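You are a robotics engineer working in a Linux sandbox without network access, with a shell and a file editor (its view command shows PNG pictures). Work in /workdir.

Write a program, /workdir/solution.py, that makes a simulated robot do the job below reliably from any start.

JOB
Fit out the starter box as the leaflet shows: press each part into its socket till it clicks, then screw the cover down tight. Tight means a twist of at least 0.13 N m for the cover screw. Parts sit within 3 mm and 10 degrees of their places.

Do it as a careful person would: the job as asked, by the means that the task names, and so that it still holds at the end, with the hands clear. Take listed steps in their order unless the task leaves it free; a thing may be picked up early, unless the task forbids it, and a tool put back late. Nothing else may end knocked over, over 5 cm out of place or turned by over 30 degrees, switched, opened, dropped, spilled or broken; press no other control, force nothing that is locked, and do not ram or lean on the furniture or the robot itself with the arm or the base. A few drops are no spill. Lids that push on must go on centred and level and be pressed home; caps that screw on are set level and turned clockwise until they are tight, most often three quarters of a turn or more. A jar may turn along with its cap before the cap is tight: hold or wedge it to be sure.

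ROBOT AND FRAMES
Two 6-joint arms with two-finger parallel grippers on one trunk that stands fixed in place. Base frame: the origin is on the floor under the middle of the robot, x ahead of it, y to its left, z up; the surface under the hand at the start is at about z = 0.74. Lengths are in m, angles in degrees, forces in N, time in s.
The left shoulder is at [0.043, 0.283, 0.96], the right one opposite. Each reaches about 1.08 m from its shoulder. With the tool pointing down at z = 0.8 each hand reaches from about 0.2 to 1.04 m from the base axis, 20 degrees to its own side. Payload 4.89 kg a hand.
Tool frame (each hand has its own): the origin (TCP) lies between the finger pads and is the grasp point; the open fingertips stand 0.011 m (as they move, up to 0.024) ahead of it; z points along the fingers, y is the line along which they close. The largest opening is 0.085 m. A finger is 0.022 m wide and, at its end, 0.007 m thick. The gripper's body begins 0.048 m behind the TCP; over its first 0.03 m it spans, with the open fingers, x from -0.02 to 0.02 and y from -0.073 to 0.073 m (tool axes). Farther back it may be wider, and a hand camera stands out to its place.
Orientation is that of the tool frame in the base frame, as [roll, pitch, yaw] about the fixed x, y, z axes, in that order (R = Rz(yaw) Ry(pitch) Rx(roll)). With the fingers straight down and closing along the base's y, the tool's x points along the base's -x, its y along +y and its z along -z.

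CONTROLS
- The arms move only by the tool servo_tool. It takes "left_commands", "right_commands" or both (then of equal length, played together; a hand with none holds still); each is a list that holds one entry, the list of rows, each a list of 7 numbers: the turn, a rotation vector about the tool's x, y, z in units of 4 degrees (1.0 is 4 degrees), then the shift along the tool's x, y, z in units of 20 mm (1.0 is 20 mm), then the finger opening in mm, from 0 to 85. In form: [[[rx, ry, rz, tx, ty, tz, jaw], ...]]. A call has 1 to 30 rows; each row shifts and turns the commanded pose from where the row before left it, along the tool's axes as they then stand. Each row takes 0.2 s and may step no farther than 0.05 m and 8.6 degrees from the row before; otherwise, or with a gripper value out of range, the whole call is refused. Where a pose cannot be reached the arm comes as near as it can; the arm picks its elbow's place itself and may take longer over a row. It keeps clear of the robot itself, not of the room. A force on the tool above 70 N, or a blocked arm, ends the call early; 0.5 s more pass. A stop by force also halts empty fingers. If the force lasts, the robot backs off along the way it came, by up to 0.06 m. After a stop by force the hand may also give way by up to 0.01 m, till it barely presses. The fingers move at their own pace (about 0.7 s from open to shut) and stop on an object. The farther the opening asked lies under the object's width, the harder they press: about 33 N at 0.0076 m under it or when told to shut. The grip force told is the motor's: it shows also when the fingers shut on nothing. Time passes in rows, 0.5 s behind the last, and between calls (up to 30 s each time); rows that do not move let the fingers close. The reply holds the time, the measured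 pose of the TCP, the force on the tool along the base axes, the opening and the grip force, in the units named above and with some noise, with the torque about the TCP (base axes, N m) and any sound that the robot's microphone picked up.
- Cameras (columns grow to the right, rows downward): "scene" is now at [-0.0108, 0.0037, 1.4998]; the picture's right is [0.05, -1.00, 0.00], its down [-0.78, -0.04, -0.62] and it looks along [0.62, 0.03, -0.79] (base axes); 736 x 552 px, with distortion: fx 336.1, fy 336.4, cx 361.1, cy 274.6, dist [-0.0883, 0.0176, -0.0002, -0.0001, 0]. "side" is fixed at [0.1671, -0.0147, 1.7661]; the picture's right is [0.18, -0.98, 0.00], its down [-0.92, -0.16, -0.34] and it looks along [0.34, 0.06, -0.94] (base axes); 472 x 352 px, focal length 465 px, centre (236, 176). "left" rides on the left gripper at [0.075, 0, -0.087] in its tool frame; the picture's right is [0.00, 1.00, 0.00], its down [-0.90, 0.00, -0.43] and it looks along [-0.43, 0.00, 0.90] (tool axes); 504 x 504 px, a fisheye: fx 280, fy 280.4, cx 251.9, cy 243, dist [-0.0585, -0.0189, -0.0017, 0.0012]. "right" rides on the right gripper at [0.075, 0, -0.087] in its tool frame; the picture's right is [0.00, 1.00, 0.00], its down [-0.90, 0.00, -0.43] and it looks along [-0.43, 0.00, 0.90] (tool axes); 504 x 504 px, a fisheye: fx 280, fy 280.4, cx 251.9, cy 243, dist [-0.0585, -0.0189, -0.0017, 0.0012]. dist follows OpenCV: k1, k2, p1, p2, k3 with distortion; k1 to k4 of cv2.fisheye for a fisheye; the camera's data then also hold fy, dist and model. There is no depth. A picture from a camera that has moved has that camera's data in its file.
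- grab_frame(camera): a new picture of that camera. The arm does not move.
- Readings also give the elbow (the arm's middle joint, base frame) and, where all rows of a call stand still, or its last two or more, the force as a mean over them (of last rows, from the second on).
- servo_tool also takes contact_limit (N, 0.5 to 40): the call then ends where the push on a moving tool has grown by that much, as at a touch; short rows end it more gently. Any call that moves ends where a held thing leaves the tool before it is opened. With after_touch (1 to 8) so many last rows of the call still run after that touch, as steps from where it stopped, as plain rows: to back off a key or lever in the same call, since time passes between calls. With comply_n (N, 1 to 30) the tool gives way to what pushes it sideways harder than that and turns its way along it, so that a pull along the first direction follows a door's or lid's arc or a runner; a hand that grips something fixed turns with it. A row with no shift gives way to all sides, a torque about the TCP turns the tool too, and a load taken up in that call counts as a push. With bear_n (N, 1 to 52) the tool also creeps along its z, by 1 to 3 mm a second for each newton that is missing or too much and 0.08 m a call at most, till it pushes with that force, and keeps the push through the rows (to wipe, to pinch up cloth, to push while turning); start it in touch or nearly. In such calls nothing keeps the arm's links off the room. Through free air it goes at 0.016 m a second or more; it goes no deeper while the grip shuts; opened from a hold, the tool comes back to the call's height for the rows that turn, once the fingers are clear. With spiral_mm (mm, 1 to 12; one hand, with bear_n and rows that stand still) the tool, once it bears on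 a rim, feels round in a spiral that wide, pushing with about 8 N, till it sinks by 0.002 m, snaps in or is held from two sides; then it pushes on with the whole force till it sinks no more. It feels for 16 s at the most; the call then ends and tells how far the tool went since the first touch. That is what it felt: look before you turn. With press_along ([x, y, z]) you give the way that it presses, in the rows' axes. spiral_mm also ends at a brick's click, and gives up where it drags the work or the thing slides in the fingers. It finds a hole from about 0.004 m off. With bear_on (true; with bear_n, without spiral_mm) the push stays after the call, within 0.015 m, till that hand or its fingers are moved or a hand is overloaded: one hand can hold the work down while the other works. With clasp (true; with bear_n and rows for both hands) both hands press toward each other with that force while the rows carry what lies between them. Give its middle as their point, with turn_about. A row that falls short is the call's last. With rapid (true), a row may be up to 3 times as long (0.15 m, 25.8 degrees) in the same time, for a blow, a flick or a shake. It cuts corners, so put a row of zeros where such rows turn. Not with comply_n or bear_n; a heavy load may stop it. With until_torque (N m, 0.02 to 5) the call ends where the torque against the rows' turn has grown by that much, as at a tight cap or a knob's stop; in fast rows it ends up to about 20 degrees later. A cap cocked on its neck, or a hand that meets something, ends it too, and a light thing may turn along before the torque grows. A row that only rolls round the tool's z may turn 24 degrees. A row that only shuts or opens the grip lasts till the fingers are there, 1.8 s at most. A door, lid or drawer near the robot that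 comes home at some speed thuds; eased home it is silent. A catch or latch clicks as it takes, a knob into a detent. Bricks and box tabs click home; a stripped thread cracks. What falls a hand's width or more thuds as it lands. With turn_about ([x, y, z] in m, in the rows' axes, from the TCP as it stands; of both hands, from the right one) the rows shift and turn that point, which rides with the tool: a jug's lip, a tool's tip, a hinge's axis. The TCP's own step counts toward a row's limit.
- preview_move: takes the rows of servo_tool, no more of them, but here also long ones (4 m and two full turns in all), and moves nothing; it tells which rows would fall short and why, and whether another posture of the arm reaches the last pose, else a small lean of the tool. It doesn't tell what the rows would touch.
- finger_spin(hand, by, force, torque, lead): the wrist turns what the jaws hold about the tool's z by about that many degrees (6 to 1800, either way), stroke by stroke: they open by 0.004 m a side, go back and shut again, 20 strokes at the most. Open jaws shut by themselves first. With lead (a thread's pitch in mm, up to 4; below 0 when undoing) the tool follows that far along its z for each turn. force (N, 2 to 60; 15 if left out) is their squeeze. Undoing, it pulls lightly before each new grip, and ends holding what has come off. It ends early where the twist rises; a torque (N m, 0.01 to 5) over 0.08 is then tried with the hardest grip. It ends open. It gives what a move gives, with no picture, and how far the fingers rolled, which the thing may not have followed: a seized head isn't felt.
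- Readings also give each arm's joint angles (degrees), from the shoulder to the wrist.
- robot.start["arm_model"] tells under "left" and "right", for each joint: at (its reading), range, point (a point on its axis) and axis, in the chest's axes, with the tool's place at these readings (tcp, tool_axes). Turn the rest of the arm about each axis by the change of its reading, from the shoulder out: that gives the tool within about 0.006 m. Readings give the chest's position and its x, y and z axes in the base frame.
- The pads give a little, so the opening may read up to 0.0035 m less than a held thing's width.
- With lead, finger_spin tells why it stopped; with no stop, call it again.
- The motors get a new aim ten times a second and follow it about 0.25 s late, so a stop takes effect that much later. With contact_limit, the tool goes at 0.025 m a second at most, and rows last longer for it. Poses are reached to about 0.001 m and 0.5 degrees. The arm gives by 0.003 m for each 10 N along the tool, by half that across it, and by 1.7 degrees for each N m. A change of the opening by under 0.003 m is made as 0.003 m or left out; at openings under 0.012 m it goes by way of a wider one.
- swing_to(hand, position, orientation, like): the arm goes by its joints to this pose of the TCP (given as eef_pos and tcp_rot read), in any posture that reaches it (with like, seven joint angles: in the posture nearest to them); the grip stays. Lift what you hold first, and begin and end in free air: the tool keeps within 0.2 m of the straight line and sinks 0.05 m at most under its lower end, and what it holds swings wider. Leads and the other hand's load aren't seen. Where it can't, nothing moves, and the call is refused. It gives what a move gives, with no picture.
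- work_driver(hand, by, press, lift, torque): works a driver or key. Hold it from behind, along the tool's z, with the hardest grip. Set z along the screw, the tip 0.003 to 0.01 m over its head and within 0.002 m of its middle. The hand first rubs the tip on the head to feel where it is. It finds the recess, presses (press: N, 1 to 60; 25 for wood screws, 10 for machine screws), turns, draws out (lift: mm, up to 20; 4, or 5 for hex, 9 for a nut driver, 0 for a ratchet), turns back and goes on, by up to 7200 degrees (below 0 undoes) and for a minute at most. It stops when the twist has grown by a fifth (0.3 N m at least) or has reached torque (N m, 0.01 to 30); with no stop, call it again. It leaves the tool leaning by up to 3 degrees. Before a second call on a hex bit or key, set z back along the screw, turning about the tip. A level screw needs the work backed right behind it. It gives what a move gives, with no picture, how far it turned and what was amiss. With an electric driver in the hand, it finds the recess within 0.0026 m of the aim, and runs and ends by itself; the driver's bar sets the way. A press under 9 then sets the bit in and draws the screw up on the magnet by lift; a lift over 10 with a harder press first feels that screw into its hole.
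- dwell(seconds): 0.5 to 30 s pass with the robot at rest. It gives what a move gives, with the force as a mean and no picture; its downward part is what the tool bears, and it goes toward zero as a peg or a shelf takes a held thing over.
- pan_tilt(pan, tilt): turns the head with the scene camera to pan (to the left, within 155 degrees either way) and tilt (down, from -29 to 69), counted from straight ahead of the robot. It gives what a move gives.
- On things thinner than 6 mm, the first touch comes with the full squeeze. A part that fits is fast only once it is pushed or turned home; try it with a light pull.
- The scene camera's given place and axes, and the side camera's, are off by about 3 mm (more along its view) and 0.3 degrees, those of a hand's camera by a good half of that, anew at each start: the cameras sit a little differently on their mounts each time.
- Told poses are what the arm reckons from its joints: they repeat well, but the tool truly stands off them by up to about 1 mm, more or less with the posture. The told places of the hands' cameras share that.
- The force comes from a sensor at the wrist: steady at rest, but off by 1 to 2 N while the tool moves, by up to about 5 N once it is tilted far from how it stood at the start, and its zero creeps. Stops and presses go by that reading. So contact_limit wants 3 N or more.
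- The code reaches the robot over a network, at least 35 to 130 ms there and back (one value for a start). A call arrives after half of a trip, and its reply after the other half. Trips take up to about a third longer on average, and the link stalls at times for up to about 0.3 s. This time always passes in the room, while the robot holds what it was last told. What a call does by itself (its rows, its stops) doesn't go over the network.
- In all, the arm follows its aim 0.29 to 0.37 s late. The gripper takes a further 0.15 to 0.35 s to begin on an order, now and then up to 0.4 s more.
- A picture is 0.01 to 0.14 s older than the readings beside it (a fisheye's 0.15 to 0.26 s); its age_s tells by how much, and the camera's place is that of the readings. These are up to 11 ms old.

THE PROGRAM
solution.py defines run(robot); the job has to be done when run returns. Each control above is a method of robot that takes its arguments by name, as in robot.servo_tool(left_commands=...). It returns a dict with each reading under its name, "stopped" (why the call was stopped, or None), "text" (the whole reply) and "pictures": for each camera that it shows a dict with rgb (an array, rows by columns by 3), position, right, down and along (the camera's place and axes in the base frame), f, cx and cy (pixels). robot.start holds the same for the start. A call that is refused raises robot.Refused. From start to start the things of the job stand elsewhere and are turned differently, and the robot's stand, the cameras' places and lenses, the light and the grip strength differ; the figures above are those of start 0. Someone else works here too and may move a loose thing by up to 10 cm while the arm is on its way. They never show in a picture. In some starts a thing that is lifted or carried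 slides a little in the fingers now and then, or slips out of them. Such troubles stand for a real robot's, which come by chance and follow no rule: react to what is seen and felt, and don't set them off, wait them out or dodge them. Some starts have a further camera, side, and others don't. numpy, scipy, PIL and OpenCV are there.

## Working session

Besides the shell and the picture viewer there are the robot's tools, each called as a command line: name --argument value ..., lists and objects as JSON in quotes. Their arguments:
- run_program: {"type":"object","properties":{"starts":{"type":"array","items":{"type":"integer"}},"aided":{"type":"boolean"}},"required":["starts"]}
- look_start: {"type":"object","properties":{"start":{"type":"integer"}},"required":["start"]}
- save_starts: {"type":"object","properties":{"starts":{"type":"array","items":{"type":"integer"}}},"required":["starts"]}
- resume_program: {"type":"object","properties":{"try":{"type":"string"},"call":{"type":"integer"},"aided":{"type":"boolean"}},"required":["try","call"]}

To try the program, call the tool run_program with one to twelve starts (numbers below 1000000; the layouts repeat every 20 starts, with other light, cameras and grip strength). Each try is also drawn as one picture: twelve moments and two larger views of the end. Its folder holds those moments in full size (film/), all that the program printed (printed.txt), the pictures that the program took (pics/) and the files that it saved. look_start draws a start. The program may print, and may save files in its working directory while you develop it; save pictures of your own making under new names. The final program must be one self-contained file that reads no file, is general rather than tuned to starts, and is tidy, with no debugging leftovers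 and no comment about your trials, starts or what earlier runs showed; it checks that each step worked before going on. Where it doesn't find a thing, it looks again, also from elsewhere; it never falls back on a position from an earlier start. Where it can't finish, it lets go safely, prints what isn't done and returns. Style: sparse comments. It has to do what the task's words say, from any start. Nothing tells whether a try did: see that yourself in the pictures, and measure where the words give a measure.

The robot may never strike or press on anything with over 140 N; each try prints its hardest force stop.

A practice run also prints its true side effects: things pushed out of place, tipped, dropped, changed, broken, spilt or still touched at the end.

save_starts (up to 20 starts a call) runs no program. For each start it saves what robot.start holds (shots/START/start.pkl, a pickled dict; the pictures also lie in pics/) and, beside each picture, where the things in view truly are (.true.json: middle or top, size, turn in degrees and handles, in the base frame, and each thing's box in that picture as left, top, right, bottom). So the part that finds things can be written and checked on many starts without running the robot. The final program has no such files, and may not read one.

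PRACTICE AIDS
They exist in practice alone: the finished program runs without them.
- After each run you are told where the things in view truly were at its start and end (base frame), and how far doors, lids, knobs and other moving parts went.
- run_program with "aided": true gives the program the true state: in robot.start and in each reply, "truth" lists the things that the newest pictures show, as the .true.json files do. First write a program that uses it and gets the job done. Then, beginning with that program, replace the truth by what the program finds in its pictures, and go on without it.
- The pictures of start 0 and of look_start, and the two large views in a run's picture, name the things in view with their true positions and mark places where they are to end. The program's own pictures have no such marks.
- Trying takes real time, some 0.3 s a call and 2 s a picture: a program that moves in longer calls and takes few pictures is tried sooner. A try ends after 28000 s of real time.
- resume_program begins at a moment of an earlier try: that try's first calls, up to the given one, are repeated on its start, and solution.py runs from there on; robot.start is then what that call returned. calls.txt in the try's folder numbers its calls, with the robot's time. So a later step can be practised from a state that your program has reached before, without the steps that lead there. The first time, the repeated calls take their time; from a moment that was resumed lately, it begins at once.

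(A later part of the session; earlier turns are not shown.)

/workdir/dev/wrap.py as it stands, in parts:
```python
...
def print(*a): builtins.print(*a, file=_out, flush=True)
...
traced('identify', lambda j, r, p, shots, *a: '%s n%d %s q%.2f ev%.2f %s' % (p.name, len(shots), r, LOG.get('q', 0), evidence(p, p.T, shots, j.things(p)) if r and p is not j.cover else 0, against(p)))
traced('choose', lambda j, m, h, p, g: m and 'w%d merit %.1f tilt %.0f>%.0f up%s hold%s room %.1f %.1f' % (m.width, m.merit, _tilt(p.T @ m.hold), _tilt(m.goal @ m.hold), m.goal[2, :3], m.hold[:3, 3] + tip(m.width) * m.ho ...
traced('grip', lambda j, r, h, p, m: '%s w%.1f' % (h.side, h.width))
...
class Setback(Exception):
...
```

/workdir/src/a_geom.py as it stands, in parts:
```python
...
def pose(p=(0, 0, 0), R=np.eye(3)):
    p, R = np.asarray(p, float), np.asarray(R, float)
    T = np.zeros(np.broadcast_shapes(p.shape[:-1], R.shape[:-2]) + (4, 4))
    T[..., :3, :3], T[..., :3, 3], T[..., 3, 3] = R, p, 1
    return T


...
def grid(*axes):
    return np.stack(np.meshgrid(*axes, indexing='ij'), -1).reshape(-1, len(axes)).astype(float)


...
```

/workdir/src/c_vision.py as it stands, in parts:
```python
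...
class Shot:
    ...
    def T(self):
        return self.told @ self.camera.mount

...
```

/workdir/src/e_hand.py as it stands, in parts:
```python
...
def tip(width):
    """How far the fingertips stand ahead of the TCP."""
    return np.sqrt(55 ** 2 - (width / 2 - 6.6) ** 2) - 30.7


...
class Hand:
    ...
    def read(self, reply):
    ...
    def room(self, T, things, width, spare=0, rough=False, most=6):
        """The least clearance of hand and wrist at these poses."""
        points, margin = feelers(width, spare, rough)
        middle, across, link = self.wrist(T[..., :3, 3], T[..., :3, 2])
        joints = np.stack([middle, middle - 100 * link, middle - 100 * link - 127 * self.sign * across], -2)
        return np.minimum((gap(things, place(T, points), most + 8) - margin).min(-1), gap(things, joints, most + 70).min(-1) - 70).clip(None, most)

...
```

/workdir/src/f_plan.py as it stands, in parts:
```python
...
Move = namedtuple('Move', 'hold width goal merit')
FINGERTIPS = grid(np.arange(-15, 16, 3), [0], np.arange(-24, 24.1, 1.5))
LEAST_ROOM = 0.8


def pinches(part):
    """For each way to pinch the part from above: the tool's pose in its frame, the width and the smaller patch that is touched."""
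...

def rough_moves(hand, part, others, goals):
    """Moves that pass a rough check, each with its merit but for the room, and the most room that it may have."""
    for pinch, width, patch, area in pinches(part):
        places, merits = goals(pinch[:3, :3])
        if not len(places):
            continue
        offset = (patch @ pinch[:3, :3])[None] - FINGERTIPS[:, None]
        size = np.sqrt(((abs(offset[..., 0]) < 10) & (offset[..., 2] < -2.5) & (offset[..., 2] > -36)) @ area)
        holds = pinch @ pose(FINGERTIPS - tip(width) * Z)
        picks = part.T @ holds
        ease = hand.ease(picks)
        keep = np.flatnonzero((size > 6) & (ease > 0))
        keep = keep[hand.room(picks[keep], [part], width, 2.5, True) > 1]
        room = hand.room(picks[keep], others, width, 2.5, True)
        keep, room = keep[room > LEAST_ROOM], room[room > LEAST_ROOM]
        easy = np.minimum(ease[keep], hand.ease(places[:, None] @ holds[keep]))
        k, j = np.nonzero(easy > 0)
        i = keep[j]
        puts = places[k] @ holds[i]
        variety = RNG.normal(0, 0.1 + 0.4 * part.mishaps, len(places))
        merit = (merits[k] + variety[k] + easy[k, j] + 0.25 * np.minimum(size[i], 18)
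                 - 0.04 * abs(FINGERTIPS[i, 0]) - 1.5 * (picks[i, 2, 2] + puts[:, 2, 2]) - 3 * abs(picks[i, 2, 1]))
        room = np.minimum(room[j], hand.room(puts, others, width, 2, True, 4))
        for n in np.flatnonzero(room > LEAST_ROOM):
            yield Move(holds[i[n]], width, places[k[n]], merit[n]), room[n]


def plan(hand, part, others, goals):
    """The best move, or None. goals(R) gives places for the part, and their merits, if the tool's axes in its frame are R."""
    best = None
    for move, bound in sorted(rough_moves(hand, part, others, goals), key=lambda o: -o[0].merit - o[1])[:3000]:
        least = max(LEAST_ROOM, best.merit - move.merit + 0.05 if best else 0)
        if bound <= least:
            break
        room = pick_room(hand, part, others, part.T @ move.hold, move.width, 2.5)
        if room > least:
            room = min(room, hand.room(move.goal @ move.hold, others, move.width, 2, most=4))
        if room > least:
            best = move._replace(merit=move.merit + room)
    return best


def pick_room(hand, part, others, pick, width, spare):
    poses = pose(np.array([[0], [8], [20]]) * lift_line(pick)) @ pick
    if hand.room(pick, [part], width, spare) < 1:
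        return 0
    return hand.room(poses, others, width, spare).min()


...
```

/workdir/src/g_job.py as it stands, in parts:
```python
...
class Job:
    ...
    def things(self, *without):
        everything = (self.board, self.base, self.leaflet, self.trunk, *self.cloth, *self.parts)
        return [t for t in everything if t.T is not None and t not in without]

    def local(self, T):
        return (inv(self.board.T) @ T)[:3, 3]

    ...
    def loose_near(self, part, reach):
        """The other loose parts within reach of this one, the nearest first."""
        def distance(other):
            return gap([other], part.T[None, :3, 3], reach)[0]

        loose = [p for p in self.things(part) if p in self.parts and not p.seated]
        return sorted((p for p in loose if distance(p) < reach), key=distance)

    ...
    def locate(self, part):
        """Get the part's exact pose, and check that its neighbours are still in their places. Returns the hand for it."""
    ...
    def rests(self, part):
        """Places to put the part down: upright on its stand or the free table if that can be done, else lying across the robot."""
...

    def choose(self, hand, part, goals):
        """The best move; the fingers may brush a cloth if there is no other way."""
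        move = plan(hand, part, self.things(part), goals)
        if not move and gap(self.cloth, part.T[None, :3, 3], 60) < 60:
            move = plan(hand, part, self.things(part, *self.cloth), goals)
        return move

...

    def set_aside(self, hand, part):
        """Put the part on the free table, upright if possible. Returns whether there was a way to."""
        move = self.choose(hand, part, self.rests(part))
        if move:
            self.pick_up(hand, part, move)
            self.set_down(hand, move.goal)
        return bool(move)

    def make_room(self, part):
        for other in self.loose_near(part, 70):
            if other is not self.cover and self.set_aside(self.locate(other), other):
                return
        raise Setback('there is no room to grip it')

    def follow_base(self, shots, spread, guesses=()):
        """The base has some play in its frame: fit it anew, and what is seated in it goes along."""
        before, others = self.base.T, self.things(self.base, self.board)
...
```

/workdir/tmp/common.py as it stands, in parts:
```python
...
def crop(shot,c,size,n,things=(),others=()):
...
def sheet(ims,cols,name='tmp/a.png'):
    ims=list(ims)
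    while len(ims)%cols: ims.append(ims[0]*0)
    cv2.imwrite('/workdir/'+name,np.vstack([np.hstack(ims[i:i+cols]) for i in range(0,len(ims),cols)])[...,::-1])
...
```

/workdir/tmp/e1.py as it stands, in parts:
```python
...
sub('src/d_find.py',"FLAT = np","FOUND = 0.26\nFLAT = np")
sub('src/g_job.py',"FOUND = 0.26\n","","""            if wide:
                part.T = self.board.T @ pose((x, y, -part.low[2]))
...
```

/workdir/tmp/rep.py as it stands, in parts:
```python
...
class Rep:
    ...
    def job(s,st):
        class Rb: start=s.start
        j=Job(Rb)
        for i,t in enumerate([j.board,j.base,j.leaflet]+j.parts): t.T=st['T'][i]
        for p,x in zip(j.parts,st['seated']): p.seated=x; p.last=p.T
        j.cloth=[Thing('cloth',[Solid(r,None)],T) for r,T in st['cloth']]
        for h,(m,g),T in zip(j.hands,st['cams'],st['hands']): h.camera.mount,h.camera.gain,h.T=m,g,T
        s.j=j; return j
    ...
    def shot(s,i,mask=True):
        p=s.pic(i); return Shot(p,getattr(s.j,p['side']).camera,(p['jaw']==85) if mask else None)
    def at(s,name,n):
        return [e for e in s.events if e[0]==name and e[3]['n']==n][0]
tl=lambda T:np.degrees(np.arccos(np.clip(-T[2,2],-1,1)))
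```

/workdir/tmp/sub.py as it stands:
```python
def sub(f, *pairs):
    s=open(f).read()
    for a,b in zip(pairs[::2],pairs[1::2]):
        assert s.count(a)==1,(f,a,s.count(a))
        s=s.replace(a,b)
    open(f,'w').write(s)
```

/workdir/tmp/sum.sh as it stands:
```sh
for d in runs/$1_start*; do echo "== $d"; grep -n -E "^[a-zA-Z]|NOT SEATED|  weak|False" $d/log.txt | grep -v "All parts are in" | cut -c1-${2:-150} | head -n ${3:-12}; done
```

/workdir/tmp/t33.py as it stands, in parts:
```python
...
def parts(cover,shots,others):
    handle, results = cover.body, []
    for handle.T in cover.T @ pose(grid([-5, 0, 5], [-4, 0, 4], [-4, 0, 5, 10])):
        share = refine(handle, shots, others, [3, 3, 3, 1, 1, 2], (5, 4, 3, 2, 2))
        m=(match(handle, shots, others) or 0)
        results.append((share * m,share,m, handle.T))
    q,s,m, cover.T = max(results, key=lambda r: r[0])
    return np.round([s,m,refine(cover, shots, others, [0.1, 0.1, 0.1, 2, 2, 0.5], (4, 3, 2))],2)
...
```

View /workdir/tmp/leaf0.png

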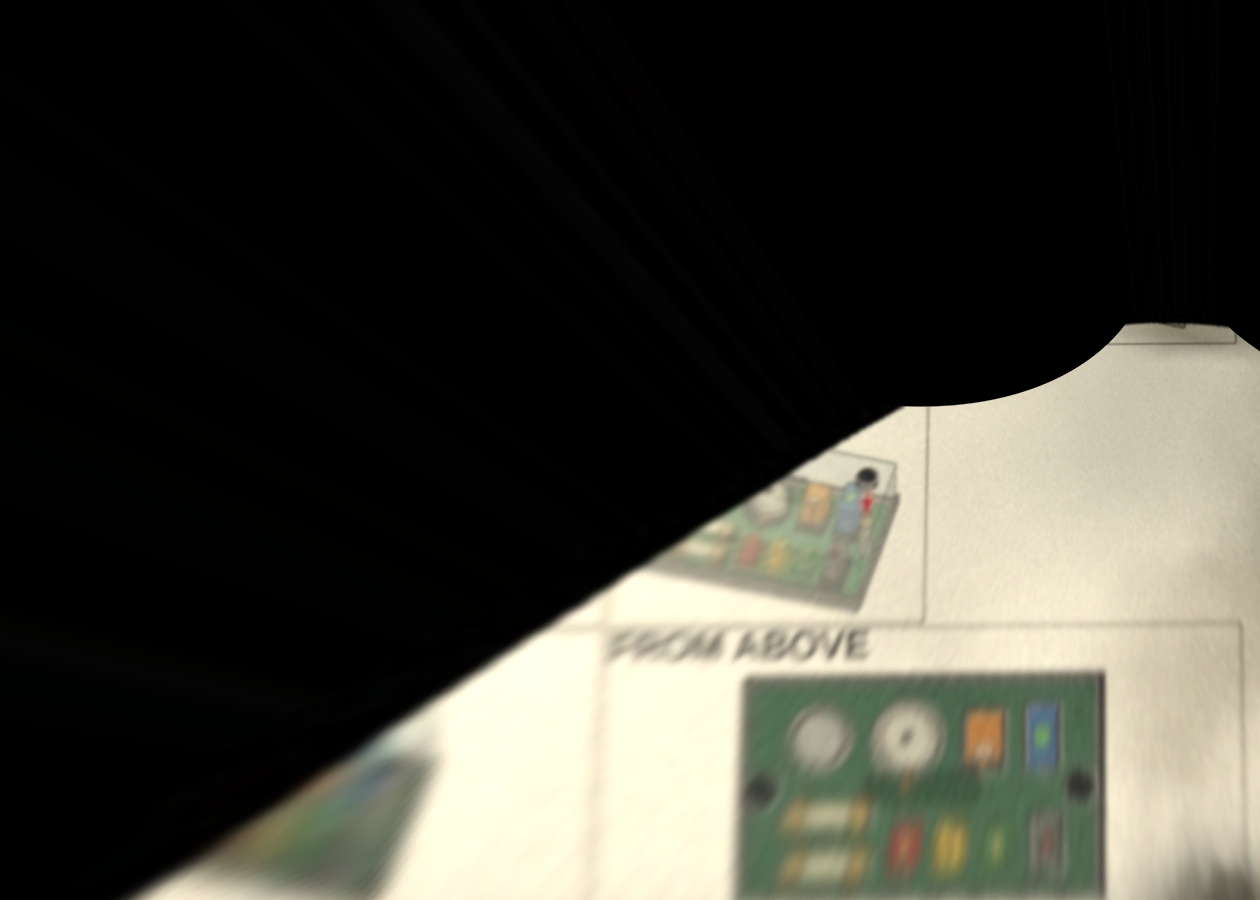

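View /workdir/tmp/leaf1.png

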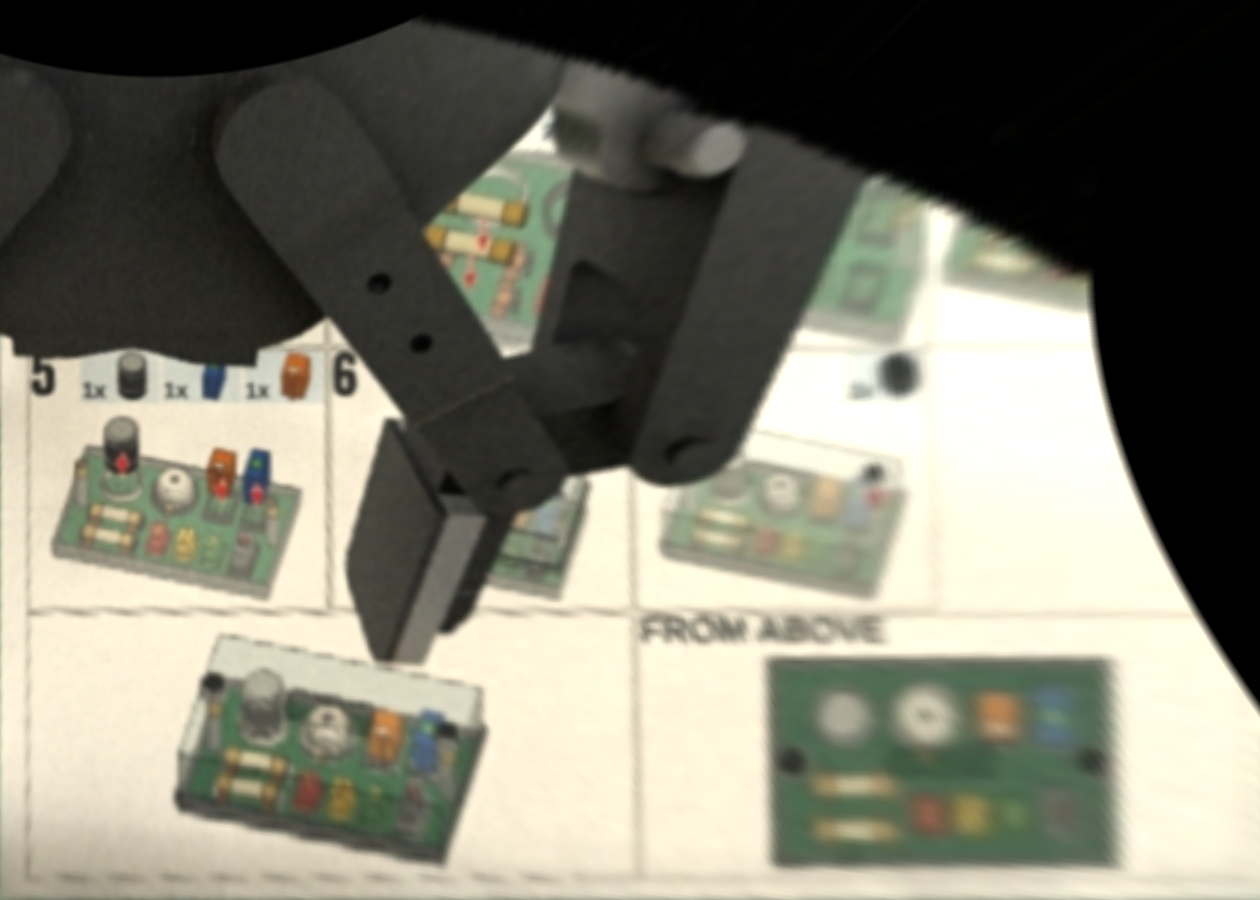

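View /workdir/tmp/leaf2.png

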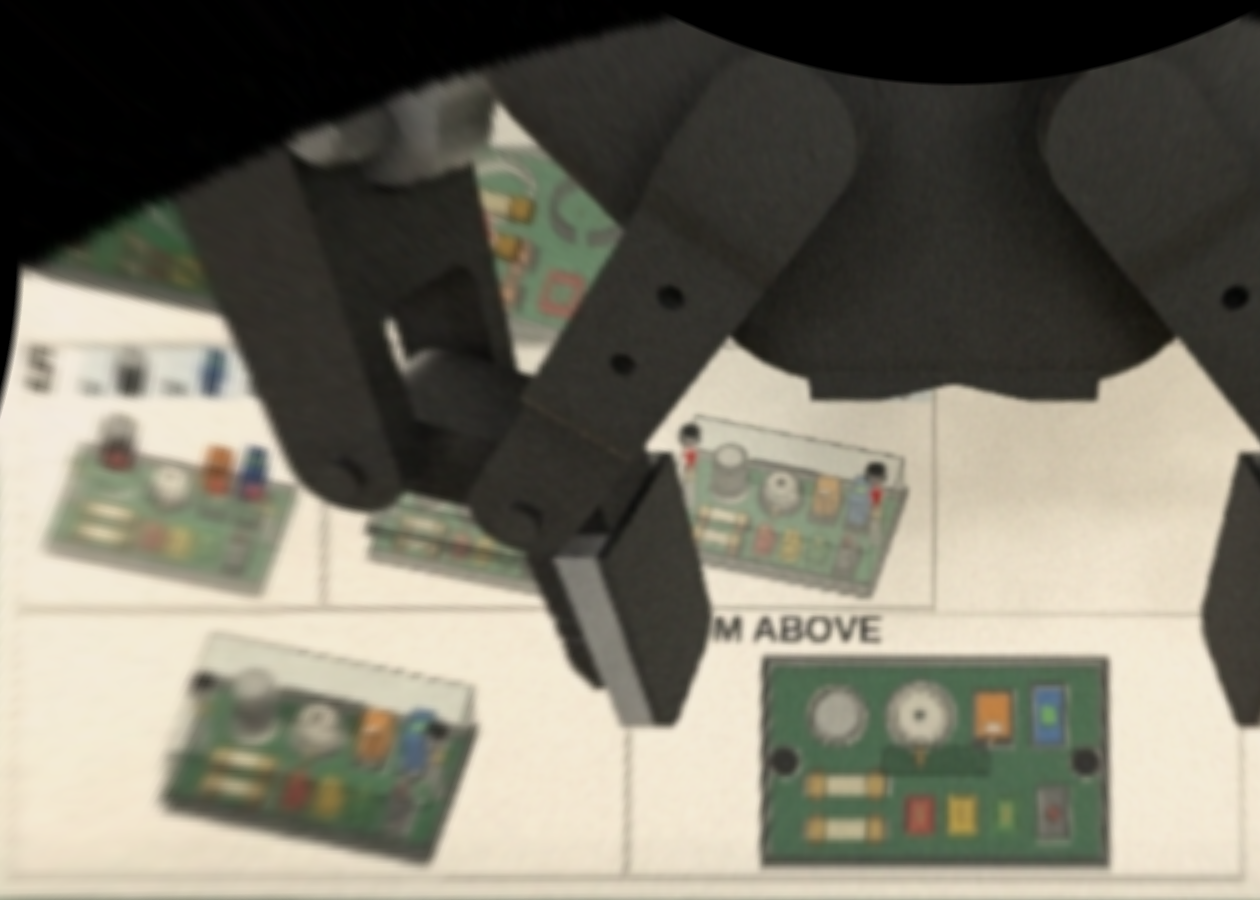

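run_program --starts '[1,2,3,7,13]' --aided true

```text
start 1: the program ran to its end; ended at 2187 s after 724 calls; force stops 0; side effects: none; picture: runs/022_start1/film.png
truly, at the start (base frame, m): starter cover middle [0.57, 0.29, 0.798], turned 0.0 degrees; start capacitor middle [0.652, -0.206, 0.774], turned 87.0 degrees; air switch middle [0.646, -0.341, 0.755], turned 68.0 degrees; start relay middle [0.704, -0.262, 0.761], turned 0.0 degrees; surge module middle [0.665, -0.051, 0.766], turned 18.0 degrees; overload breaker middle [0.578, -0.342, 0.748], turned 165.0 degrees; red jumper middle [0.454, -0.157, 0.764], turned -156.0 degrees; yellow jumper middle [0.424, -0.113, 0.747], turned -137.0 degrees; green jumper middle [0.396, -0.206, 0.75], turned 17.0 degrees; cartridge fuse middle [0.57, -0.217, 0.768], turned 0.0 degrees; cartridge fuse middle [0.57, -0.271, 0.768], turned 0.0 degrees; cover screw middle [0.498, 0.192, 0.772], turned -90.0 degrees; cover screw middle [0.498, -0.11, 0.772], turned -90.0 degrees; shop towel middle [0.646, -0.483, 0.756], its own corners [[0.672, -0.504, 0.741], [0.706, -0.416, 0.772], [0.666, -0.375, 0.741], [0.547, -0.589, 0.741]], 27% lying open; starter base middle [0.545, 0.045, 0.793], turned -90.0 degrees; starter kit board middle [0.57, 0.045, 0.755], turned -90.0 degrees
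truly, at the end (base frame, m): starter cover middle [0.545, 0.045, 0.812], turned -90.0 degrees; start capacitor middle [0.575, 0.109, 0.795], turned 69.0 degrees; air switch middle [0.569, 0.055, 0.784], turned -90.0 degrees; start relay middle [0.573, 0.007, 0.787], turned -90.0 degrees; surge module middle [0.575, -0.029, 0.79], turned -90.0 degrees; overload breaker middle [0.512, -0.032, 0.788], turned -89.0 degrees; red jumper middle [0.511, 0.055, 0.781], turned 90.0 degrees; yellow jumper middle [0.511, 0.027, 0.781], turned 90.0 degrees; green jumper middle [0.511, -0.001, 0.781], turned -90.0 degrees; cartridge fuse middle [0.501, 0.103, 0.78], turned 90.0 degrees; cartridge fuse middle [0.53, 0.103, 0.78], turned 90.0 degrees; cover screw middle [0.545, 0.143, 0.834], turned 58.0 degrees; cover screw middle [0.545, -0.053, 0.834], turned -174.0 degrees; crumpled work shirt middle [0.629, 0.532, 0.786], its own corners (two of the hem, then the upper outer ends) [[0.586, 0.433, 0.742], [0.605, 0.465, 0.741], [0.669, 0.435, 0.771], [0.655, 0.436, 0.744]], the middle of its top edge [0.65, 0.59, 0.819], 13% lying open; shop towel middle [0.646, -0.483, 0.756], its own corners [[0.672, -0.504, 0.741], [0.706, -0.416, 0.772], [0.666, -0.375, 0.741], [0.547, -0.589, 0.741]], 27% lying open
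seated xxxxxxxxxxxxx

start 2: the program ran to its end; ended at 2030 s after 693 calls; force stops 0; side effects: none; picture: runs/022_start2/film.png
truly, at the start (base frame, m): starter cover middle [0.62, 0.24, 0.798], turned 0.0 degrees; start capacitor middle [0.606, -0.378, 0.757], turned 180.0 degrees; air switch middle [0.695, -0.211, 0.771], turned -127.0 degrees; start relay middle [0.727, -0.394, 0.751], turned 135.0 degrees; surge module middle [0.68, -0.309, 0.766], turned 121.0 degrees; overload breaker middle [0.778, -0.239, 0.748], turned 84.0 degrees; red jumper middle [0.455, -0.353, 0.747], turned 156.0 degrees; yellow jumper middle [0.543, -0.323, 0.764], turned -123.0 degrees; green jumper middle [0.587, -0.223, 0.764], turned -44.0 degrees; cartridge fuse middle [0.62, -0.267, 0.768], turned 0.0 degrees; cartridge fuse middle [0.62, -0.321, 0.768], turned 0.0 degrees; cover screw middle [0.548, 0.142, 0.772], turned -90.0 degrees; cover screw middle [0.548, -0.16, 0.772], turned -90.0 degrees; starter base middle [0.595, -0.005, 0.793], turned -90.0 degrees; starter kit board middle [0.62, -0.005, 0.755], turned -90.0 degrees; shop towel middle [0.696, -0.532, 0.756], its own corners [[0.722, -0.554, 0.741], [0.756, -0.465, 0.772], [0.716, -0.425, 0.741], [0.598, -0.639, 0.741]], 27% lying open
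truly, at the end (base frame, m): starter cover middle [0.595, -0.005, 0.812], turned 90.0 degrees; start capacitor middle [0.625, 0.059, 0.795], turned 87.0 degrees; air switch middle [0.618, 0.005, 0.784], turned -89.0 degrees; start relay middle [0.623, -0.043, 0.787], turned -90.0 degrees; surge module middle [0.625, -0.079, 0.79], turned 90.0 degrees; overload breaker middle [0.562, -0.082, 0.788], turned -90.0 degrees; red jumper middle [0.561, 0.005, 0.781], turned -90.0 degrees; yellow jumper middle [0.561, -0.023, 0.781], turned 91.0 degrees; green jumper middle [0.561, -0.051, 0.781], turned -90.0 degrees; cartridge fuse middle [0.551, 0.053, 0.78], turned 90.0 degrees; cartridge fuse middle [0.58, 0.053, 0.78], turned 90.0 degrees; cover screw middle [0.595, 0.093, 0.834], turned -126.0 degrees; cover screw middle [0.595, -0.103, 0.834], turned 94.0 degrees; crumpled work shirt middle [0.679, 0.482, 0.786], its own corners (two of the hem, then the upper outer ends) [[0.636, 0.384, 0.742], [0.654, 0.415, 0.741], [0.718, 0.385, 0.771], [0.704, 0.386, 0.744]], the middle of its top edge [0.7, 0.54, 0.819], 13% lying open
seated xxxxxxxxxxxxx

start 3: the program ran to its end; ended at 812 s after 285 calls; force stops 0; side effects: none; picture: runs/022_start3/film.png
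truly, at the start (base frame, m): starter cover middle [0.57, 0.39, 0.798], turned 0.0 degrees; start capacitor middle [0.68, -0.223, 0.757], turned -78.0 degrees; air switch middle [0.656, -0.038, 0.771], turned -34.0 degrees; start relay middle [0.554, -0.254, 0.751], turned 55.0 degrees; surge module middle [0.68, 0.1, 0.766], turned -26.0 degrees; overload breaker middle [0.681, -0.107, 0.765], turned 5.0 degrees; red jumper middle [0.538, -0.022, 0.764], turned 15.0 degrees; yellow jumper middle [0.433, -0.115, 0.747], turned -160.0 degrees; green jumper middle [0.429, -0.214, 0.752], turned -172.0 degrees; cartridge fuse middle [0.57, -0.117, 0.768], turned 0.0 degrees; cartridge fuse middle [0.57, -0.171, 0.768], turned 0.0 degrees; cover screw middle [0.498, 0.292, 0.772], turned -90.0 degrees; cover screw middle [0.498, -0.01, 0.772], turned -90.0 degrees; starter base middle [0.545, 0.145, 0.793], turned -90.0 degrees; starter kit board middle [0.57, 0.145, 0.755], turned -90.0 degrees; starter box leaflet middle [0.825, 0.185, 0.873], turned -92.0 degrees
truly, at the end (base frame, m): starter cover middle [0.57, 0.39, 0.798], turned 0.0 degrees; start capacitor middle [0.68, -0.223, 0.757], turned -78.0 degrees; air switch middle [0.656, -0.038, 0.771], turned -35.0 degrees; start relay middle [0.554, -0.254, 0.751], turned 55.0 degrees; surge module middle [0.68, 0.1, 0.766], turned -26.0 degrees; overload breaker middle [0.681, -0.107, 0.765], turned 5.0 degrees; red jumper middle [0.538, -0.022, 0.764], turned 16.0 degrees; yellow jumper middle [0.433, -0.115, 0.747], turned -160.0 degrees; green jumper middle [0.429, -0.214, 0.752], turned -172.0 degrees; cartridge fuse middle [0.501, 0.203, 0.78], turned -90.0 degrees; cartridge fuse middle [0.543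, 0.111, 0.776], turned 71.0 degrees; cover screw middle [0.498, 0.292, 0.772], turned -90.0 degrees; cover screw middle [0.498, -0.01, 0.772], turned -90.0 degrees; shop towel middle [0.646, -0.383, 0.756], its own corners [[0.672, -0.404, 0.741], [0.706, -0.316, 0.772], [0.666, -0.275, 0.741], [0.547, -0.489, 0.741]], 27% lying open; crumpled work shirt middle [0.629, 0.632, 0.786], its own corners (two of the hem, then the upper outer ends) [[0.586, 0.533, 0.742], [0.605, 0.565, 0.741], [0.669, 0.535, 0.771], [0.655, 0.536, 0.744]], the middle of its top edge [0.65, 0.69, 0.819], 13% lying open
seated x------------

start 7: the program ran to its end; ended at 2258 s after 771 calls; force stops 0; side effects: none; picture: runs/022_start7/film.png
truly, at the start (base frame, m): starter cover middle [0.57, 0.34, 0.798], turned 0.0 degrees; start capacitor middle [0.733, -0.166, 0.757], turned -23.0 degrees; air switch middle [0.667, 0.095, 0.771], turned -31.0 degrees; start relay middle [0.552, -0.11, 0.768], turned -103.0 degrees; surge module middle [0.65, 0.002, 0.766], turned 95.0 degrees; overload breaker middle [0.725, -0.022, 0.748], turned 164.0 degrees; red jumper middle [0.504, -0.122, 0.764], turned 12.0 degrees; yellow jumper middle [0.438, 0.068, 0.75], turned 163.0 degrees; green jumper middle [0.433, -0.274, 0.747], turned -132.0 degrees; cartridge fuse middle [0.57, -0.167, 0.768], turned 0.0 degrees; cartridge fuse middle [0.57, -0.221, 0.768], turned 0.0 degrees; cover screw middle [0.498, 0.242, 0.772], turned -90.0 degrees; cover screw middle [0.498, -0.06, 0.772], turned -90.0 degrees; shop towel middle [0.646, -0.432, 0.756], its own corners [[0.672, -0.454, 0.741], [0.706, -0.365, 0.772], [0.666, -0.325, 0.741], [0.547, -0.539, 0.741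]], 27% lying open; starter box leaflet middle [0.835, 0.161, 0.873], turned -87.0 degrees; starter base middle [0.545, 0.095, 0.793], turned -90.0 degrees
truly, at the end (base frame, m): starter cover middle [0.545, 0.095, 0.812], turned -90.0 degrees; start capacitor middle [0.575, 0.159, 0.795], turned -161.0 degrees; air switch middle [0.569, 0.105, 0.783], turned -90.0 degrees; start relay middle [0.573, 0.057, 0.787], turned -90.0 degrees; surge module middle [0.575, 0.021, 0.79], turned 90.0 degrees; overload breaker middle [0.512, 0.018, 0.788], turned 90.0 degrees; red jumper middle [0.511, 0.105, 0.781], turned -90.0 degrees; yellow jumper middle [0.511, 0.077, 0.781], turned -90.0 degrees; green jumper middle [0.511, 0.049, 0.781], turned 90.0 degrees; cartridge fuse middle [0.501, 0.153, 0.78], turned 90.0 degrees; cartridge fuse middle [0.53, 0.153, 0.78], turned -90.0 degrees; cover screw middle [0.545, 0.193, 0.834], turned 59.0 degrees; cover screw middle [0.545, -0.003, 0.834], turned -121.0 degrees; crumpled work shirt middle [0.628, 0.582, 0.786], its own corners (two of the hem, then the upper outer ends) [[0.586, 0.484, 0.742], [0.604, 0.515, 0.741], [0.668, 0.485, 0.771], [0.654, 0.486, 0.744]], the middle of its top edge [0.65, 0.64, 0.819], 13% lying open; shop towel middle [0.646, -0.432, 0.756], its own corners [[0.672, -0.454, 0.741], [0.706, -0.365, 0.772], [0.666, -0.325, 0.741], [0.547, -0.539, 0.741]], 27% lying open
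seated xxxxxxxxxxxxx

start 13: the program ran to its end; ended at 2392 s after 815 calls; force stops 0; side effects: none; picture: runs/022_start13/film.png
truly, at the start (base frame, m): starter cover middle [0.67, 0.34, 0.798], turned 0.0 degrees; start capacitor middle [0.658, -0.111, 0.774], turned 8.0 degrees; air switch middle [0.807, -0.18, 0.762], turned -104.0 degrees; start relay middle [0.779, -0.306, 0.751], turned 108.0 degrees; surge module middle [0.748, 0.038, 0.766], turned -108.0 degrees; overload breaker middle [0.755, -0.015, 0.765], turned 170.0 degrees; red jumper middle [0.518, -0.058, 0.747], turned -78.0 degrees; yellow jumper middle [0.529, -0.15, 0.752], turned 178.0 degrees; green jumper middle [0.508, -0.16, 0.747], turned 7.0 degrees; cartridge fuse middle [0.67, -0.167, 0.768], turned 0.0 degrees; cartridge fuse middle [0.67, -0.221, 0.768], turned 0.0 degrees; cover screw middle [0.598, 0.242, 0.772], turned -90.0 degrees; cover screw middle [0.598, -0.06, 0.772], turned -90.0 degrees; starter base middle [0.645, 0.095, 0.793], turned -90.0 degrees; starter kit board middle [0.67, 0.095, 0.755], turned -90.0 degrees; shop towel middle [0.746, -0.433, 0.756], its own corners [[0.772, -0.454, 0.741], [0.806, -0.366, 0.772], [0.766, -0.325, 0.741], [0.647, -0.539, 0.741]], 27% lying open
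truly, at the end (base frame, m): starter cover middle [0.644, 0.094, 0.812], turned 90.0 degrees; start capacitor middle [0.674, 0.158, 0.795], turned -158.0 degrees; air switch middle [0.669, 0.104, 0.785], turned -91.0 degrees; start relay middle [0.672, 0.056, 0.788], turned -90.0 degrees; surge module middle [0.674, 0.02, 0.79], turned 89.0 degrees; overload breaker middle [0.611, 0.017, 0.788], turned 90.0 degrees; red jumper middle [0.61, 0.104, 0.781], turned -91.0 degrees; yellow jumper middle [0.61, 0.076, 0.781], turned 90.0 degrees; green jumper middle [0.61, 0.048, 0.781], turned -90.0 degrees; cartridge fuse middle [0.6, 0.152, 0.78], turned -90.0 degrees; cartridge fuse middle [0.629, 0.152, 0.78], turned -90.0 degrees; cover screw middle [0.644, 0.192, 0.834], turned 46.0 degrees; cover screw middle [0.644, -0.004, 0.834], turned -25.0 degrees
seated xxxxxxxxxxxxx
```

```bash
cd /workdir && bash tmp/sum.sh 022 200 12; cut -c1-260 runs/022_start3/log.txt | head -120; cat tmp/rep.py
```

```text
== runs/022_start1
15:  weak air switch 0.32 [  93.2 -384.5   -3.7] up[ 0. -0.  1.] err[-5.1 -3.8 -1.1] tilt 2/0
== runs/022_start13
== runs/022_start2
== runs/022_start3
18:fuse: it slipped out of the fingers
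21:fuse: there is no room to grip it
23:fuse: there is no room to grip it
25:fuse: there is no room to grip it
27:fuse: there is no room to grip it
29:fuse: there is no room to grip it
31:fuse: there is no room to grip it
33:fuse: there is no room to grip it
35:fuse: there is no room to grip it
37:fuse: there is no room to grip it
39:fuse: there is no room to grip it
41:fuse: there is no room to grip it
== runs/022_start7
88:  t1081 #95 install NOT SEATED (15s)
  t26 #4 find_base [544.7 145.3 756. ] mount [-1.3 -0.9  0.7] [array([545., 145., 793.])] (26s)
  t67 #8 identify cover n4 True q0.57 ev0.00 [ 24.2 245.2  71.2] up[-0.  0.  1.] err[-0.5  0.4 -1.9] tilt 0/0 (23s)
  t114 #12 find_base [544.6 145.  756.8] mount [ 0.1  1.  -0.1] [array([545., 145., 793.])] (25s)
  t175 #20 survey lost [] cloth [array([  82.1, -518.9,  -17. ])] (98s)
  t218 #24 identify fuse n4 True q0.44 ev0.00 [  24.7 -262.    11.1] up[-1. -0.  0.] err[-0.3  0.  -0.1] tilt 90/0 (1s)
  t218 #24 choose w14 merit 7.7 tilt 0>3 up[-1. -0.  0.] hold[4.5 0.2 0. ] room 2.6 1.4 (0s)
  t237 #25 grip right w13.7 (0s)
  t247 #26 follow_base [ 0.1 -0.   0. ] tilt 0.0 | ['[-45.4  12.6 116. ] up[-1. -0.  0.] err[ 0.2  0.5 -0.2] tilt 90/3'] (0s)
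      t258 r [-44.9  58.6  42.2] F[ 0.2 -0.3  1.6] w13.7 | stopped in row 14 (right hand): TOUCH; the commanded pose no | 
  t258 #26 bring_in high -0.1 (1s)
      t279 r [-44.   58.5  53.8] F[ 0.  -0.3  0.9] w0.0 | stopped in row 9 (right hand): TOUCH; the commanded pose now | 
      t281 r [-43.2  58.6  53.1] F[-3.1 -6.1 30.3] w0.0 |  | snap
  t284 #26 install SEATED (1s)
  t303 #30 identify fuse n4 True q0.42 ev0.00 [  24.4 -316.    11. ] up[-1.  0.  0.] err[-0.5  0.1 -0.2] tilt 90/0 (1s)
  t303 #30 choose w14 merit 7.7 tilt 8>15 up[-1.   0.3 -0. ] hold[ 4.5 -0.2  0.6] room 2.2 1.6 (1s)
  t318 #31 grip right w13.7 (0s)
      t325 r [ -5.   26.2 140.8] F[ 0.7 -0.3 -0.4] w0.0 | stopped in row 23 (right hand): the held thing left the tool | 
fuse: it slipped out of the fingers
  t348 #35 identify fuse n4 True q0.16 ev0.00 [ -2.  -33.3  18.7] up[ 0.1  1.  -0. ] err[-0.3  0.7 -0.5] tilt 90/112 (9s)
  t378 #39 identify fuse n4 True q0.44 ev0.00 [ -1.8 -33.5  18.8] up[ 0.  1. -0.] err[-0.2  0.5 -0.4] tilt 90/112 (1s)
fuse: there is no room to grip it
  t402 #43 identify fuse n4 True q0.44 ev0.00 [ -1.7 -33.5  18.9] up[ 0.1  1.  -0. ] err[ 0.   0.6 -0.3] tilt 90/112 (1s)
fuse: there is no room to grip it
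  t425 #47 identify fuse n4 True q0.42 ev0.00 [ -1.8 -33.7  18.8] up[ 0.1  1.  -0. ] err[-0.1  0.3 -0.4] tilt 90/112 (1s)
fuse: there is no room to grip it
  t448 #51 identify fuse n4 True q0.43 ev0.00 [ -1.9 -33.5  18.8] up[ 0.1  1.  -0. ] err[-0.2  0.5 -0.3] tilt 90/112 (1s)
fuse: there is no room to grip it
  t472 #55 identify fuse n4 True q0.42 ev0.00 [ -1.7 -33.6  18.8] up[ 0.1  1.  -0. ] err[-0.1  0.4 -0.3] tilt 90/112 (1s)
fuse: there is no room to grip it
  t495 #59 identify fuse n4 True q0.42 ev0.00 [ -2.  -33.5  18.9] up[ 0.2  1.  -0. ] err[-0.4  0.5 -0.3] tilt 90/112 (1s)
fuse: there is no room to grip it
  t518 #63 identify fuse n4 True q0.45 ev0.00 [ -1.7 -33.6  18.7] up[ 0.2  1.  -0. ] err[-0.1  0.4 -0.4] tilt 90/112 (1s)
fuse: there is no room to grip it
  t542 #67 identify fuse n4 True q0.42 ev0.00 [ -1.9 -33.7  18.8] up[ 0.2  1.  -0. ] err[-0.2  0.4 -0.4] tilt 90/112 (1s)
fuse: there is no room to grip it
  t565 #71 identify fuse n4 True q0.42 ev0.00 [ -1.7 -33.5  19. ] up[ 0.3  1.  -0. ] err[-0.   0.5 -0.1] tilt 90/112 (1s)
fuse: there is no room to grip it
  t588 #75 identify fuse n4 True q0.43 ev0.00 [ -2.  -33.6  18.8] up[ 0.3  0.9 -0. ] err[-0.3  0.4 -0.4] tilt 90/112 (1s)
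fuse: there is no room to grip it
  t611 #79 identify fuse n4 True q0.44 ev0.00 [ -1.8 -33.5  18.8] up[ 0.4  0.9 -0. ] err[-0.1  0.5 -0.3] tilt 90/112 (1s)
fuse: there is no room to grip it
  t635 #83 identify fuse n4 True q0.45 ev0.00 [ -1.8 -33.7  18.6] up[ 0.5  0.9 -0. ] err[-0.1  0.3 -0.6] tilt 90/112 (1s)
fuse: there is no room to grip it
  t658 #87 identify fuse n4 True q0.43 ev0.00 [ -1.8 -33.7  18.9] up[ 0.6  0.8 -0. ] err[-0.1  0.4 -0.3] tilt 90/112 (1s)
fuse: there is no room to grip it
  t682 #91 identify fuse n4 True q0.41 ev0.00 [ -1.6 -33.5  18.9] up[ 0.6  0.8 -0. ] err[ 0.1  0.5 -0.3] tilt 90/112 (1s)
fuse: there is no room to grip it
  t705 #95 identify fuse n4 True q0.44 ev0.00 [ -1.8 -33.6  18.8] up[ 0.7  0.8 -0. ] err[-0.1  0.4 -0.4] tilt 90/112 (1s)
fuse: there is no room to grip it
  t728 #99 identify fuse n4 True q0.45 ev0.00 [ -1.8 -33.6  18.7] up[ 0.6  0.8 -0. ] err[-0.1  0.4 -0.4] tilt 90/112 (1s)
fuse: there is no room to grip it
  t752 #103 identify fuse n4 True q0.44 ev0.00 [ -1.7 -33.5  18.7] up[ 0.7  0.7 -0. ] err[-0.1  0.5 -0.4] tilt 90/112 (1s)
fuse: there is no room to grip it
  t776 #107 identify fuse n4 True q0.44 ev0.00 [ -1.6 -33.5  18.8] up[ 0.6  0.8 -0. ] err[ 0.1  0.5 -0.3] tilt 90/112 (1s)
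fuse: there is no room to grip it
  t799 #111 identify fuse n4 True q0.41 ev0.00 [ -1.9 -33.6  18.7] up[ 0.7  0.8 -0. ] err[-0.2  0.4 -0.5] tilt 90/112 (1s)
fuse: there is no room to grip it
Traceback (most recent call last):
  File "solution.py", line 1605, in work
    try: _work(self)
         ~~~~~^^^^^^
  File "solution.py", line 1512, in work
    self.fit_in(part)
    ~~~~~~~~~~~^^^^^^
  File "solution.py", line 1495, in fit_in
    raise Setback(f'the {part.name} could not be put in')
<run_path>.Setback: the fuse could not be put in

Stopped: the fuse could not be put in
Not done: fuse, green jumper, yellow jumper, red jumper, breaker, air switch, capacitor, relay, surge module, cover, screw, screw
import os; os.environ['MODS']='abcdefg'
exec(open('/workdir/tmp/common.py').read())
class Rep:
    def __init__(s,run):
        s.pics,s.events,s.start=pickle.load(open('/workdir/runs/%s/log.pkl'%run,'rb'))
    def job(s,st):
        class Rb: start=s.start
        j=Job(Rb)
        for i,t in enumerate([j.board,j.base,j.leaflet]+j.parts): t.T=st['T'][i]
        for p,x in zip(j.parts,st['seated']): p.seated=x; p.last=p.T
        j.cloth=[Thing('cloth',[Solid(r,None)],T) for r,T in st['cloth']]
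        for h,(m,g),T in zip(j.hands,st['cams'],st['hands']): h.camera.mount,h.camera.gain,h.T=m,g,T
        s.j=j; return j
    def pic(s,i):
        p=dict(s.pics[i]); p['rgb']=cv2.imdecode(p['rgb'],1); return p
    def shot(s,i,mask=True):
        p=s.pic(i); return Shot(p,getattr(s.j,p['side']).camera,(p['jaw']==85) if mask else None)
    def at(s,name,n):
        return [e for e in s.events if e[0]==name and e[3]['n']==n][0]
tl=lambda T:np.degrees(np.arccos(np.clip(-T[2,2],-1,1)))
```

```bash
cd /workdir && cat > tmp/t43.py <<'E'
exec(open('/workdir/tmp/rep.py').read())
r=Rep('022_start3'); e=r.at('identify',39); j=r.job(e[3]); p=j.parts[1]
sheet([crop(r.shot(i),p.T[:3,3],130,400,[p],j.things()) for i in range(35,39)]+[crop(r.shot(i),p.T[:3,3],130,400,[j.base],j.things()) for i in range(35,39)],4)
print(inv(j.base.T)@p.T)
E
python tmp/t43.py
```

```text
[[  0.94  -0.04  -0.33  -1.95]
 [ -0.33   0.01  -0.94 -33.43]
 [  0.04   1.    -0.    18.77]
 [  0.     0.     0.     1.  ]]
```

View /workdir/tmp/a.png

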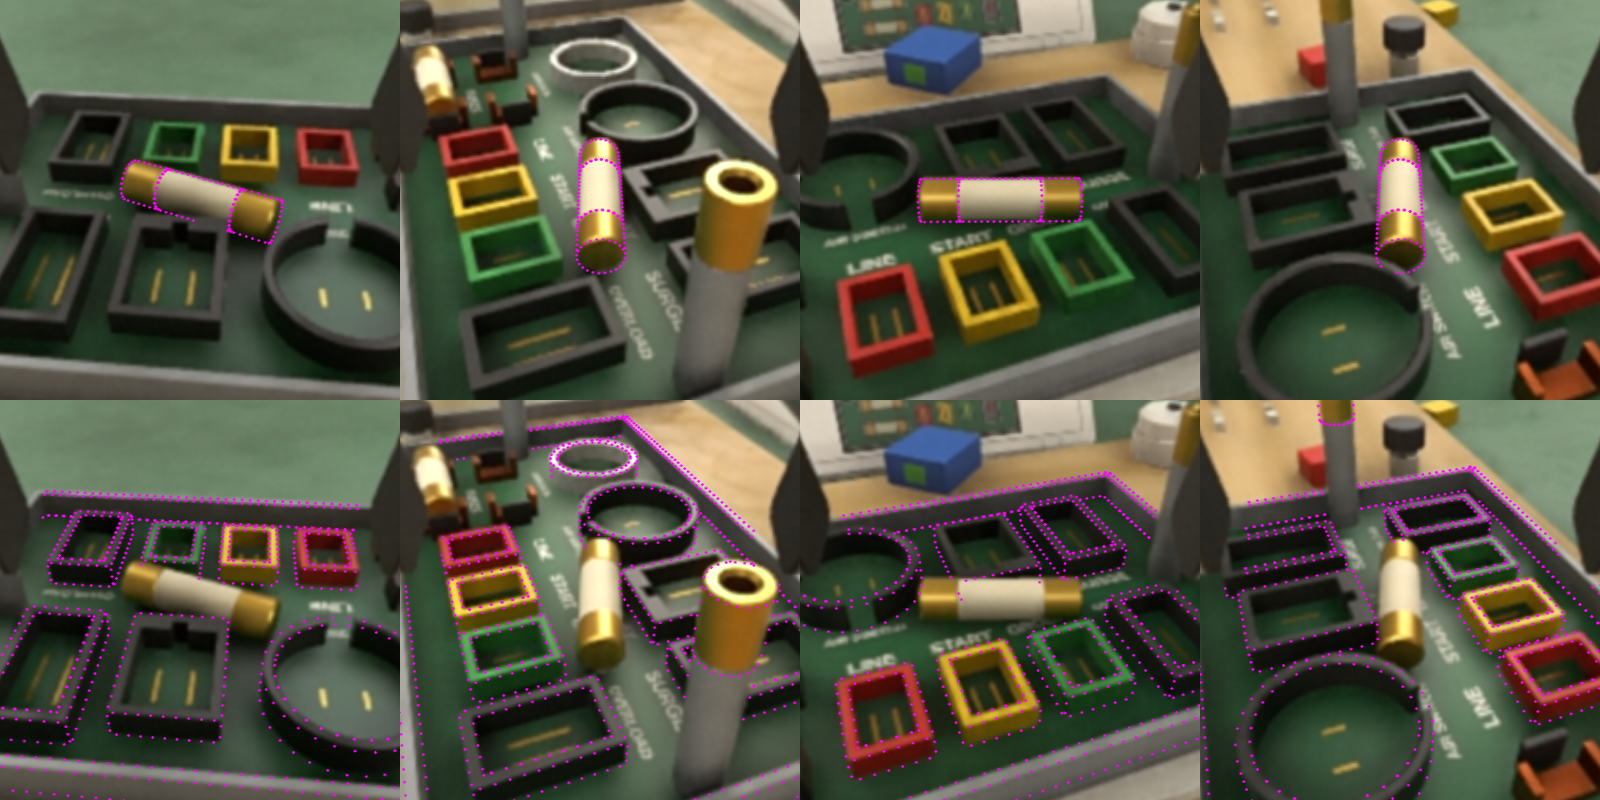

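```bash
cd /workdir && cp -r src src_v2 && cat tmp/sub.py && cat > tmp/e2.py <<'E'
exec(open('/workdir/tmp/sub.py').read())
sub('f_plan.py',
"""FINGERTIPS = grid(np.arange(-15, 16, 3), [0], np.arange(-24, 24.1, 1.5))
LEAST_ROOM = 0.8
""",
"""
# What a grip must have: a patch of that size, that far behind the fingertips, and room round the hand.
# weight is what the patch's size counts for against the room, step is how finely the grip's depth is chosen.
Demand = namedtuple('Demand', 'patch behind room weight step')
FIRM, SHALLOW = Demand(6, 2.5, 0.8, 0.25, 1.5), Demand(2.5, 0.5, 0.3, 1.5, 0.75)
""",
"def rough_moves(hand, part, others, goals):", "def rough_moves(hand, part, others, goals, demand):",
"""    for pinch, width, patch, area in pinches(part):
""", """    tips = grid(np.arange(-15, 16, 3), [0], np.arange(-24, 24.1, demand.step))
    for pinch, width, patch, area in pinches(part):
""",
"[None] - FINGERTIPS[:, None]", "[None] - tips[:, None]",
"(offset[..., 2] < -2.5)", "(offset[..., 2] < -demand.behind)",
"pose(FINGERTIPS - tip(width) * Z)", "pose(tips - tip(width) * Z)",
"(size > 6)", "(size > demand.patch)",
"keep[room > LEAST_ROOM], room[room > LEAST_ROOM]", "keep[room > demand.room], room[room > demand.room]",
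"0.25 * np.minimum(size[i], 18)", "demand.weight * np.minimum(size[i], 18)",
"abs(FINGERTIPS[i, 0])", "abs(tips[i, 0])",
"np.flatnonzero(room > LEAST_ROOM)", "np.flatnonzero(room > demand.room)",
"def plan(hand, part, others, goals):", "def plan(hand, part, others, goals, demand):",
"rough_moves(hand, part, others, goals), key", "rough_moves(hand, part, others, goals, demand), key",
"max(LEAST_ROOM, best", "max(demand.room, best")
sub('g_job.py',
"def choose(self, hand, part, goals):", "def choose(self, hand, part, goals, demand=FIRM):",
"self.things(part), goals)", "self.things(part), goals, demand)",
"self.things(part, *self.cloth), goals)", "self.things(part, *self.cloth), goals, demand)",
"def set_aside(self, hand, part):", "def set_aside(self, hand, part, demand=FIRM):",
"self.choose(hand, part, self.rests(part))", "self.choose(hand, part, self.rests(part), demand)",
"""    def make_room(self, part):
        for other in self.loose_near(part, 70):
            if other is not self.cover and self.set_aside(self.locate(other), other):
                return
        raise Setback('there is no room to grip it')
""", """    def make_room(self, part):
        \"\"\"Move a neighbour out of the way, or else fish the part out with the very tips of the fingers.\"\"\"
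        for other in self.loose_near(part, 70):
            if other is not self.cover and self.set_aside(self.locate(other), other):
                return
        if not any(self.set_aside(hand, part, SHALLOW) for hand in (self.right, self.left)):
            raise Setback('there is no room to grip it')
""")
E
python tmp/e2.py; sed -i "s/lambda j, m, h, p, g: m and/lambda j, m, h, p, g, *a: m and/" dev/wrap.py
cat > tmp/t44.py <<'E'
exec(open('/workdir/tmp/rep.py').read())
r=Rep('022_start3'); e=r.at('identify',39); j=r.job(e[3]); p=j.parts[1]
for h in j.hands:
  for d in (FIRM,SHALLOW):
    t=time.time(); m=j.choose(h,p,j.rests(p),d)
    print(h.side,d,time.time()-t)
    if m:
        pick=p.T@m.hold; print(m.width,m.merit,tl(pick),'tip',j.local(pick@pose(tip(m.width)*Z)),m.hold[:3,3]+tip(m.width)*m.hold[:3,2],pick_room(h,p,j.things(p),pick,m.width,2.5))
E
python tmp/t44.py
```

```text
def sub(f, *pairs):
    s=open(f).read()
    for a,b in zip(pairs[::2],pairs[1::2]):
        assert s.count(a)==1,(f,a,s.count(a))
        s=s.replace(a,b)
    open(f,'w').write(s)Traceback (most recent call last):
  File "/workdir/tmp/e2.py", line 2, in <module>
    sub('f_plan.py',
    ~~~^^^^^^^^^^^^^
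    """FINGERTIPS = grid(np.arange(-15, 16, 3), [0], np.arange(-24, 24.1, 1.5))
    ^^^^^^^^^^^^^^^^^^^^^^^^^^^^^^^^^^^^^^^^^^^^^^^^^^^^^^^^^^^^^^^^^^^^^^^^^^^
    ...<22 lines>...
    "rough_moves(hand, part, others, goals), key", "rough_moves(hand, part, others, goals, demand), key",
    ^^^^^^^^^^^^^^^^^^^^^^^^^^^^^^^^^^^^^^^^^^^^^^^^^^^^^^^^^^^^^^^^^^^^^^^^^^^^^^^^^^^^^^^^^^^^^^^^^^^^^
    "max(LEAST_ROOM, best", "max(demand.room, best")
    ^^^^^^^^^^^^^^^^^^^^^^^^^^^^^^^^^^^^^^^^^^^^^^^^
  File "<string>", line 2, in sub
FileNotFoundError: [Errno 2] No such file or directory: 'f_plan.py'
Traceback (most recent call last):
  File "/workdir/tmp/t44.py", line 4, in <module>
    for d in (FIRM,SHALLOW):
              ^^^^
NameError: name 'FIRM' is not defined
```

```bash
cd /workdir/src && python ../tmp/e2.py; cd ..; python tmp/t44.py
```

```text
left Demand(patch=6, behind=2.5, room=0.8, weight=0.25, step=1.5) 1.4391539096832275
left Demand(patch=2.5, behind=0.5, room=0.3, weight=1.5, step=0.75) 4.55138373374939
right Demand(patch=6, behind=2.5, room=0.8, weight=0.25, step=1.5) 1.2406597137451172
right Demand(patch=2.5, behind=0.5, room=0.3, weight=1.5, step=0.75) 3.5523481369018555
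```

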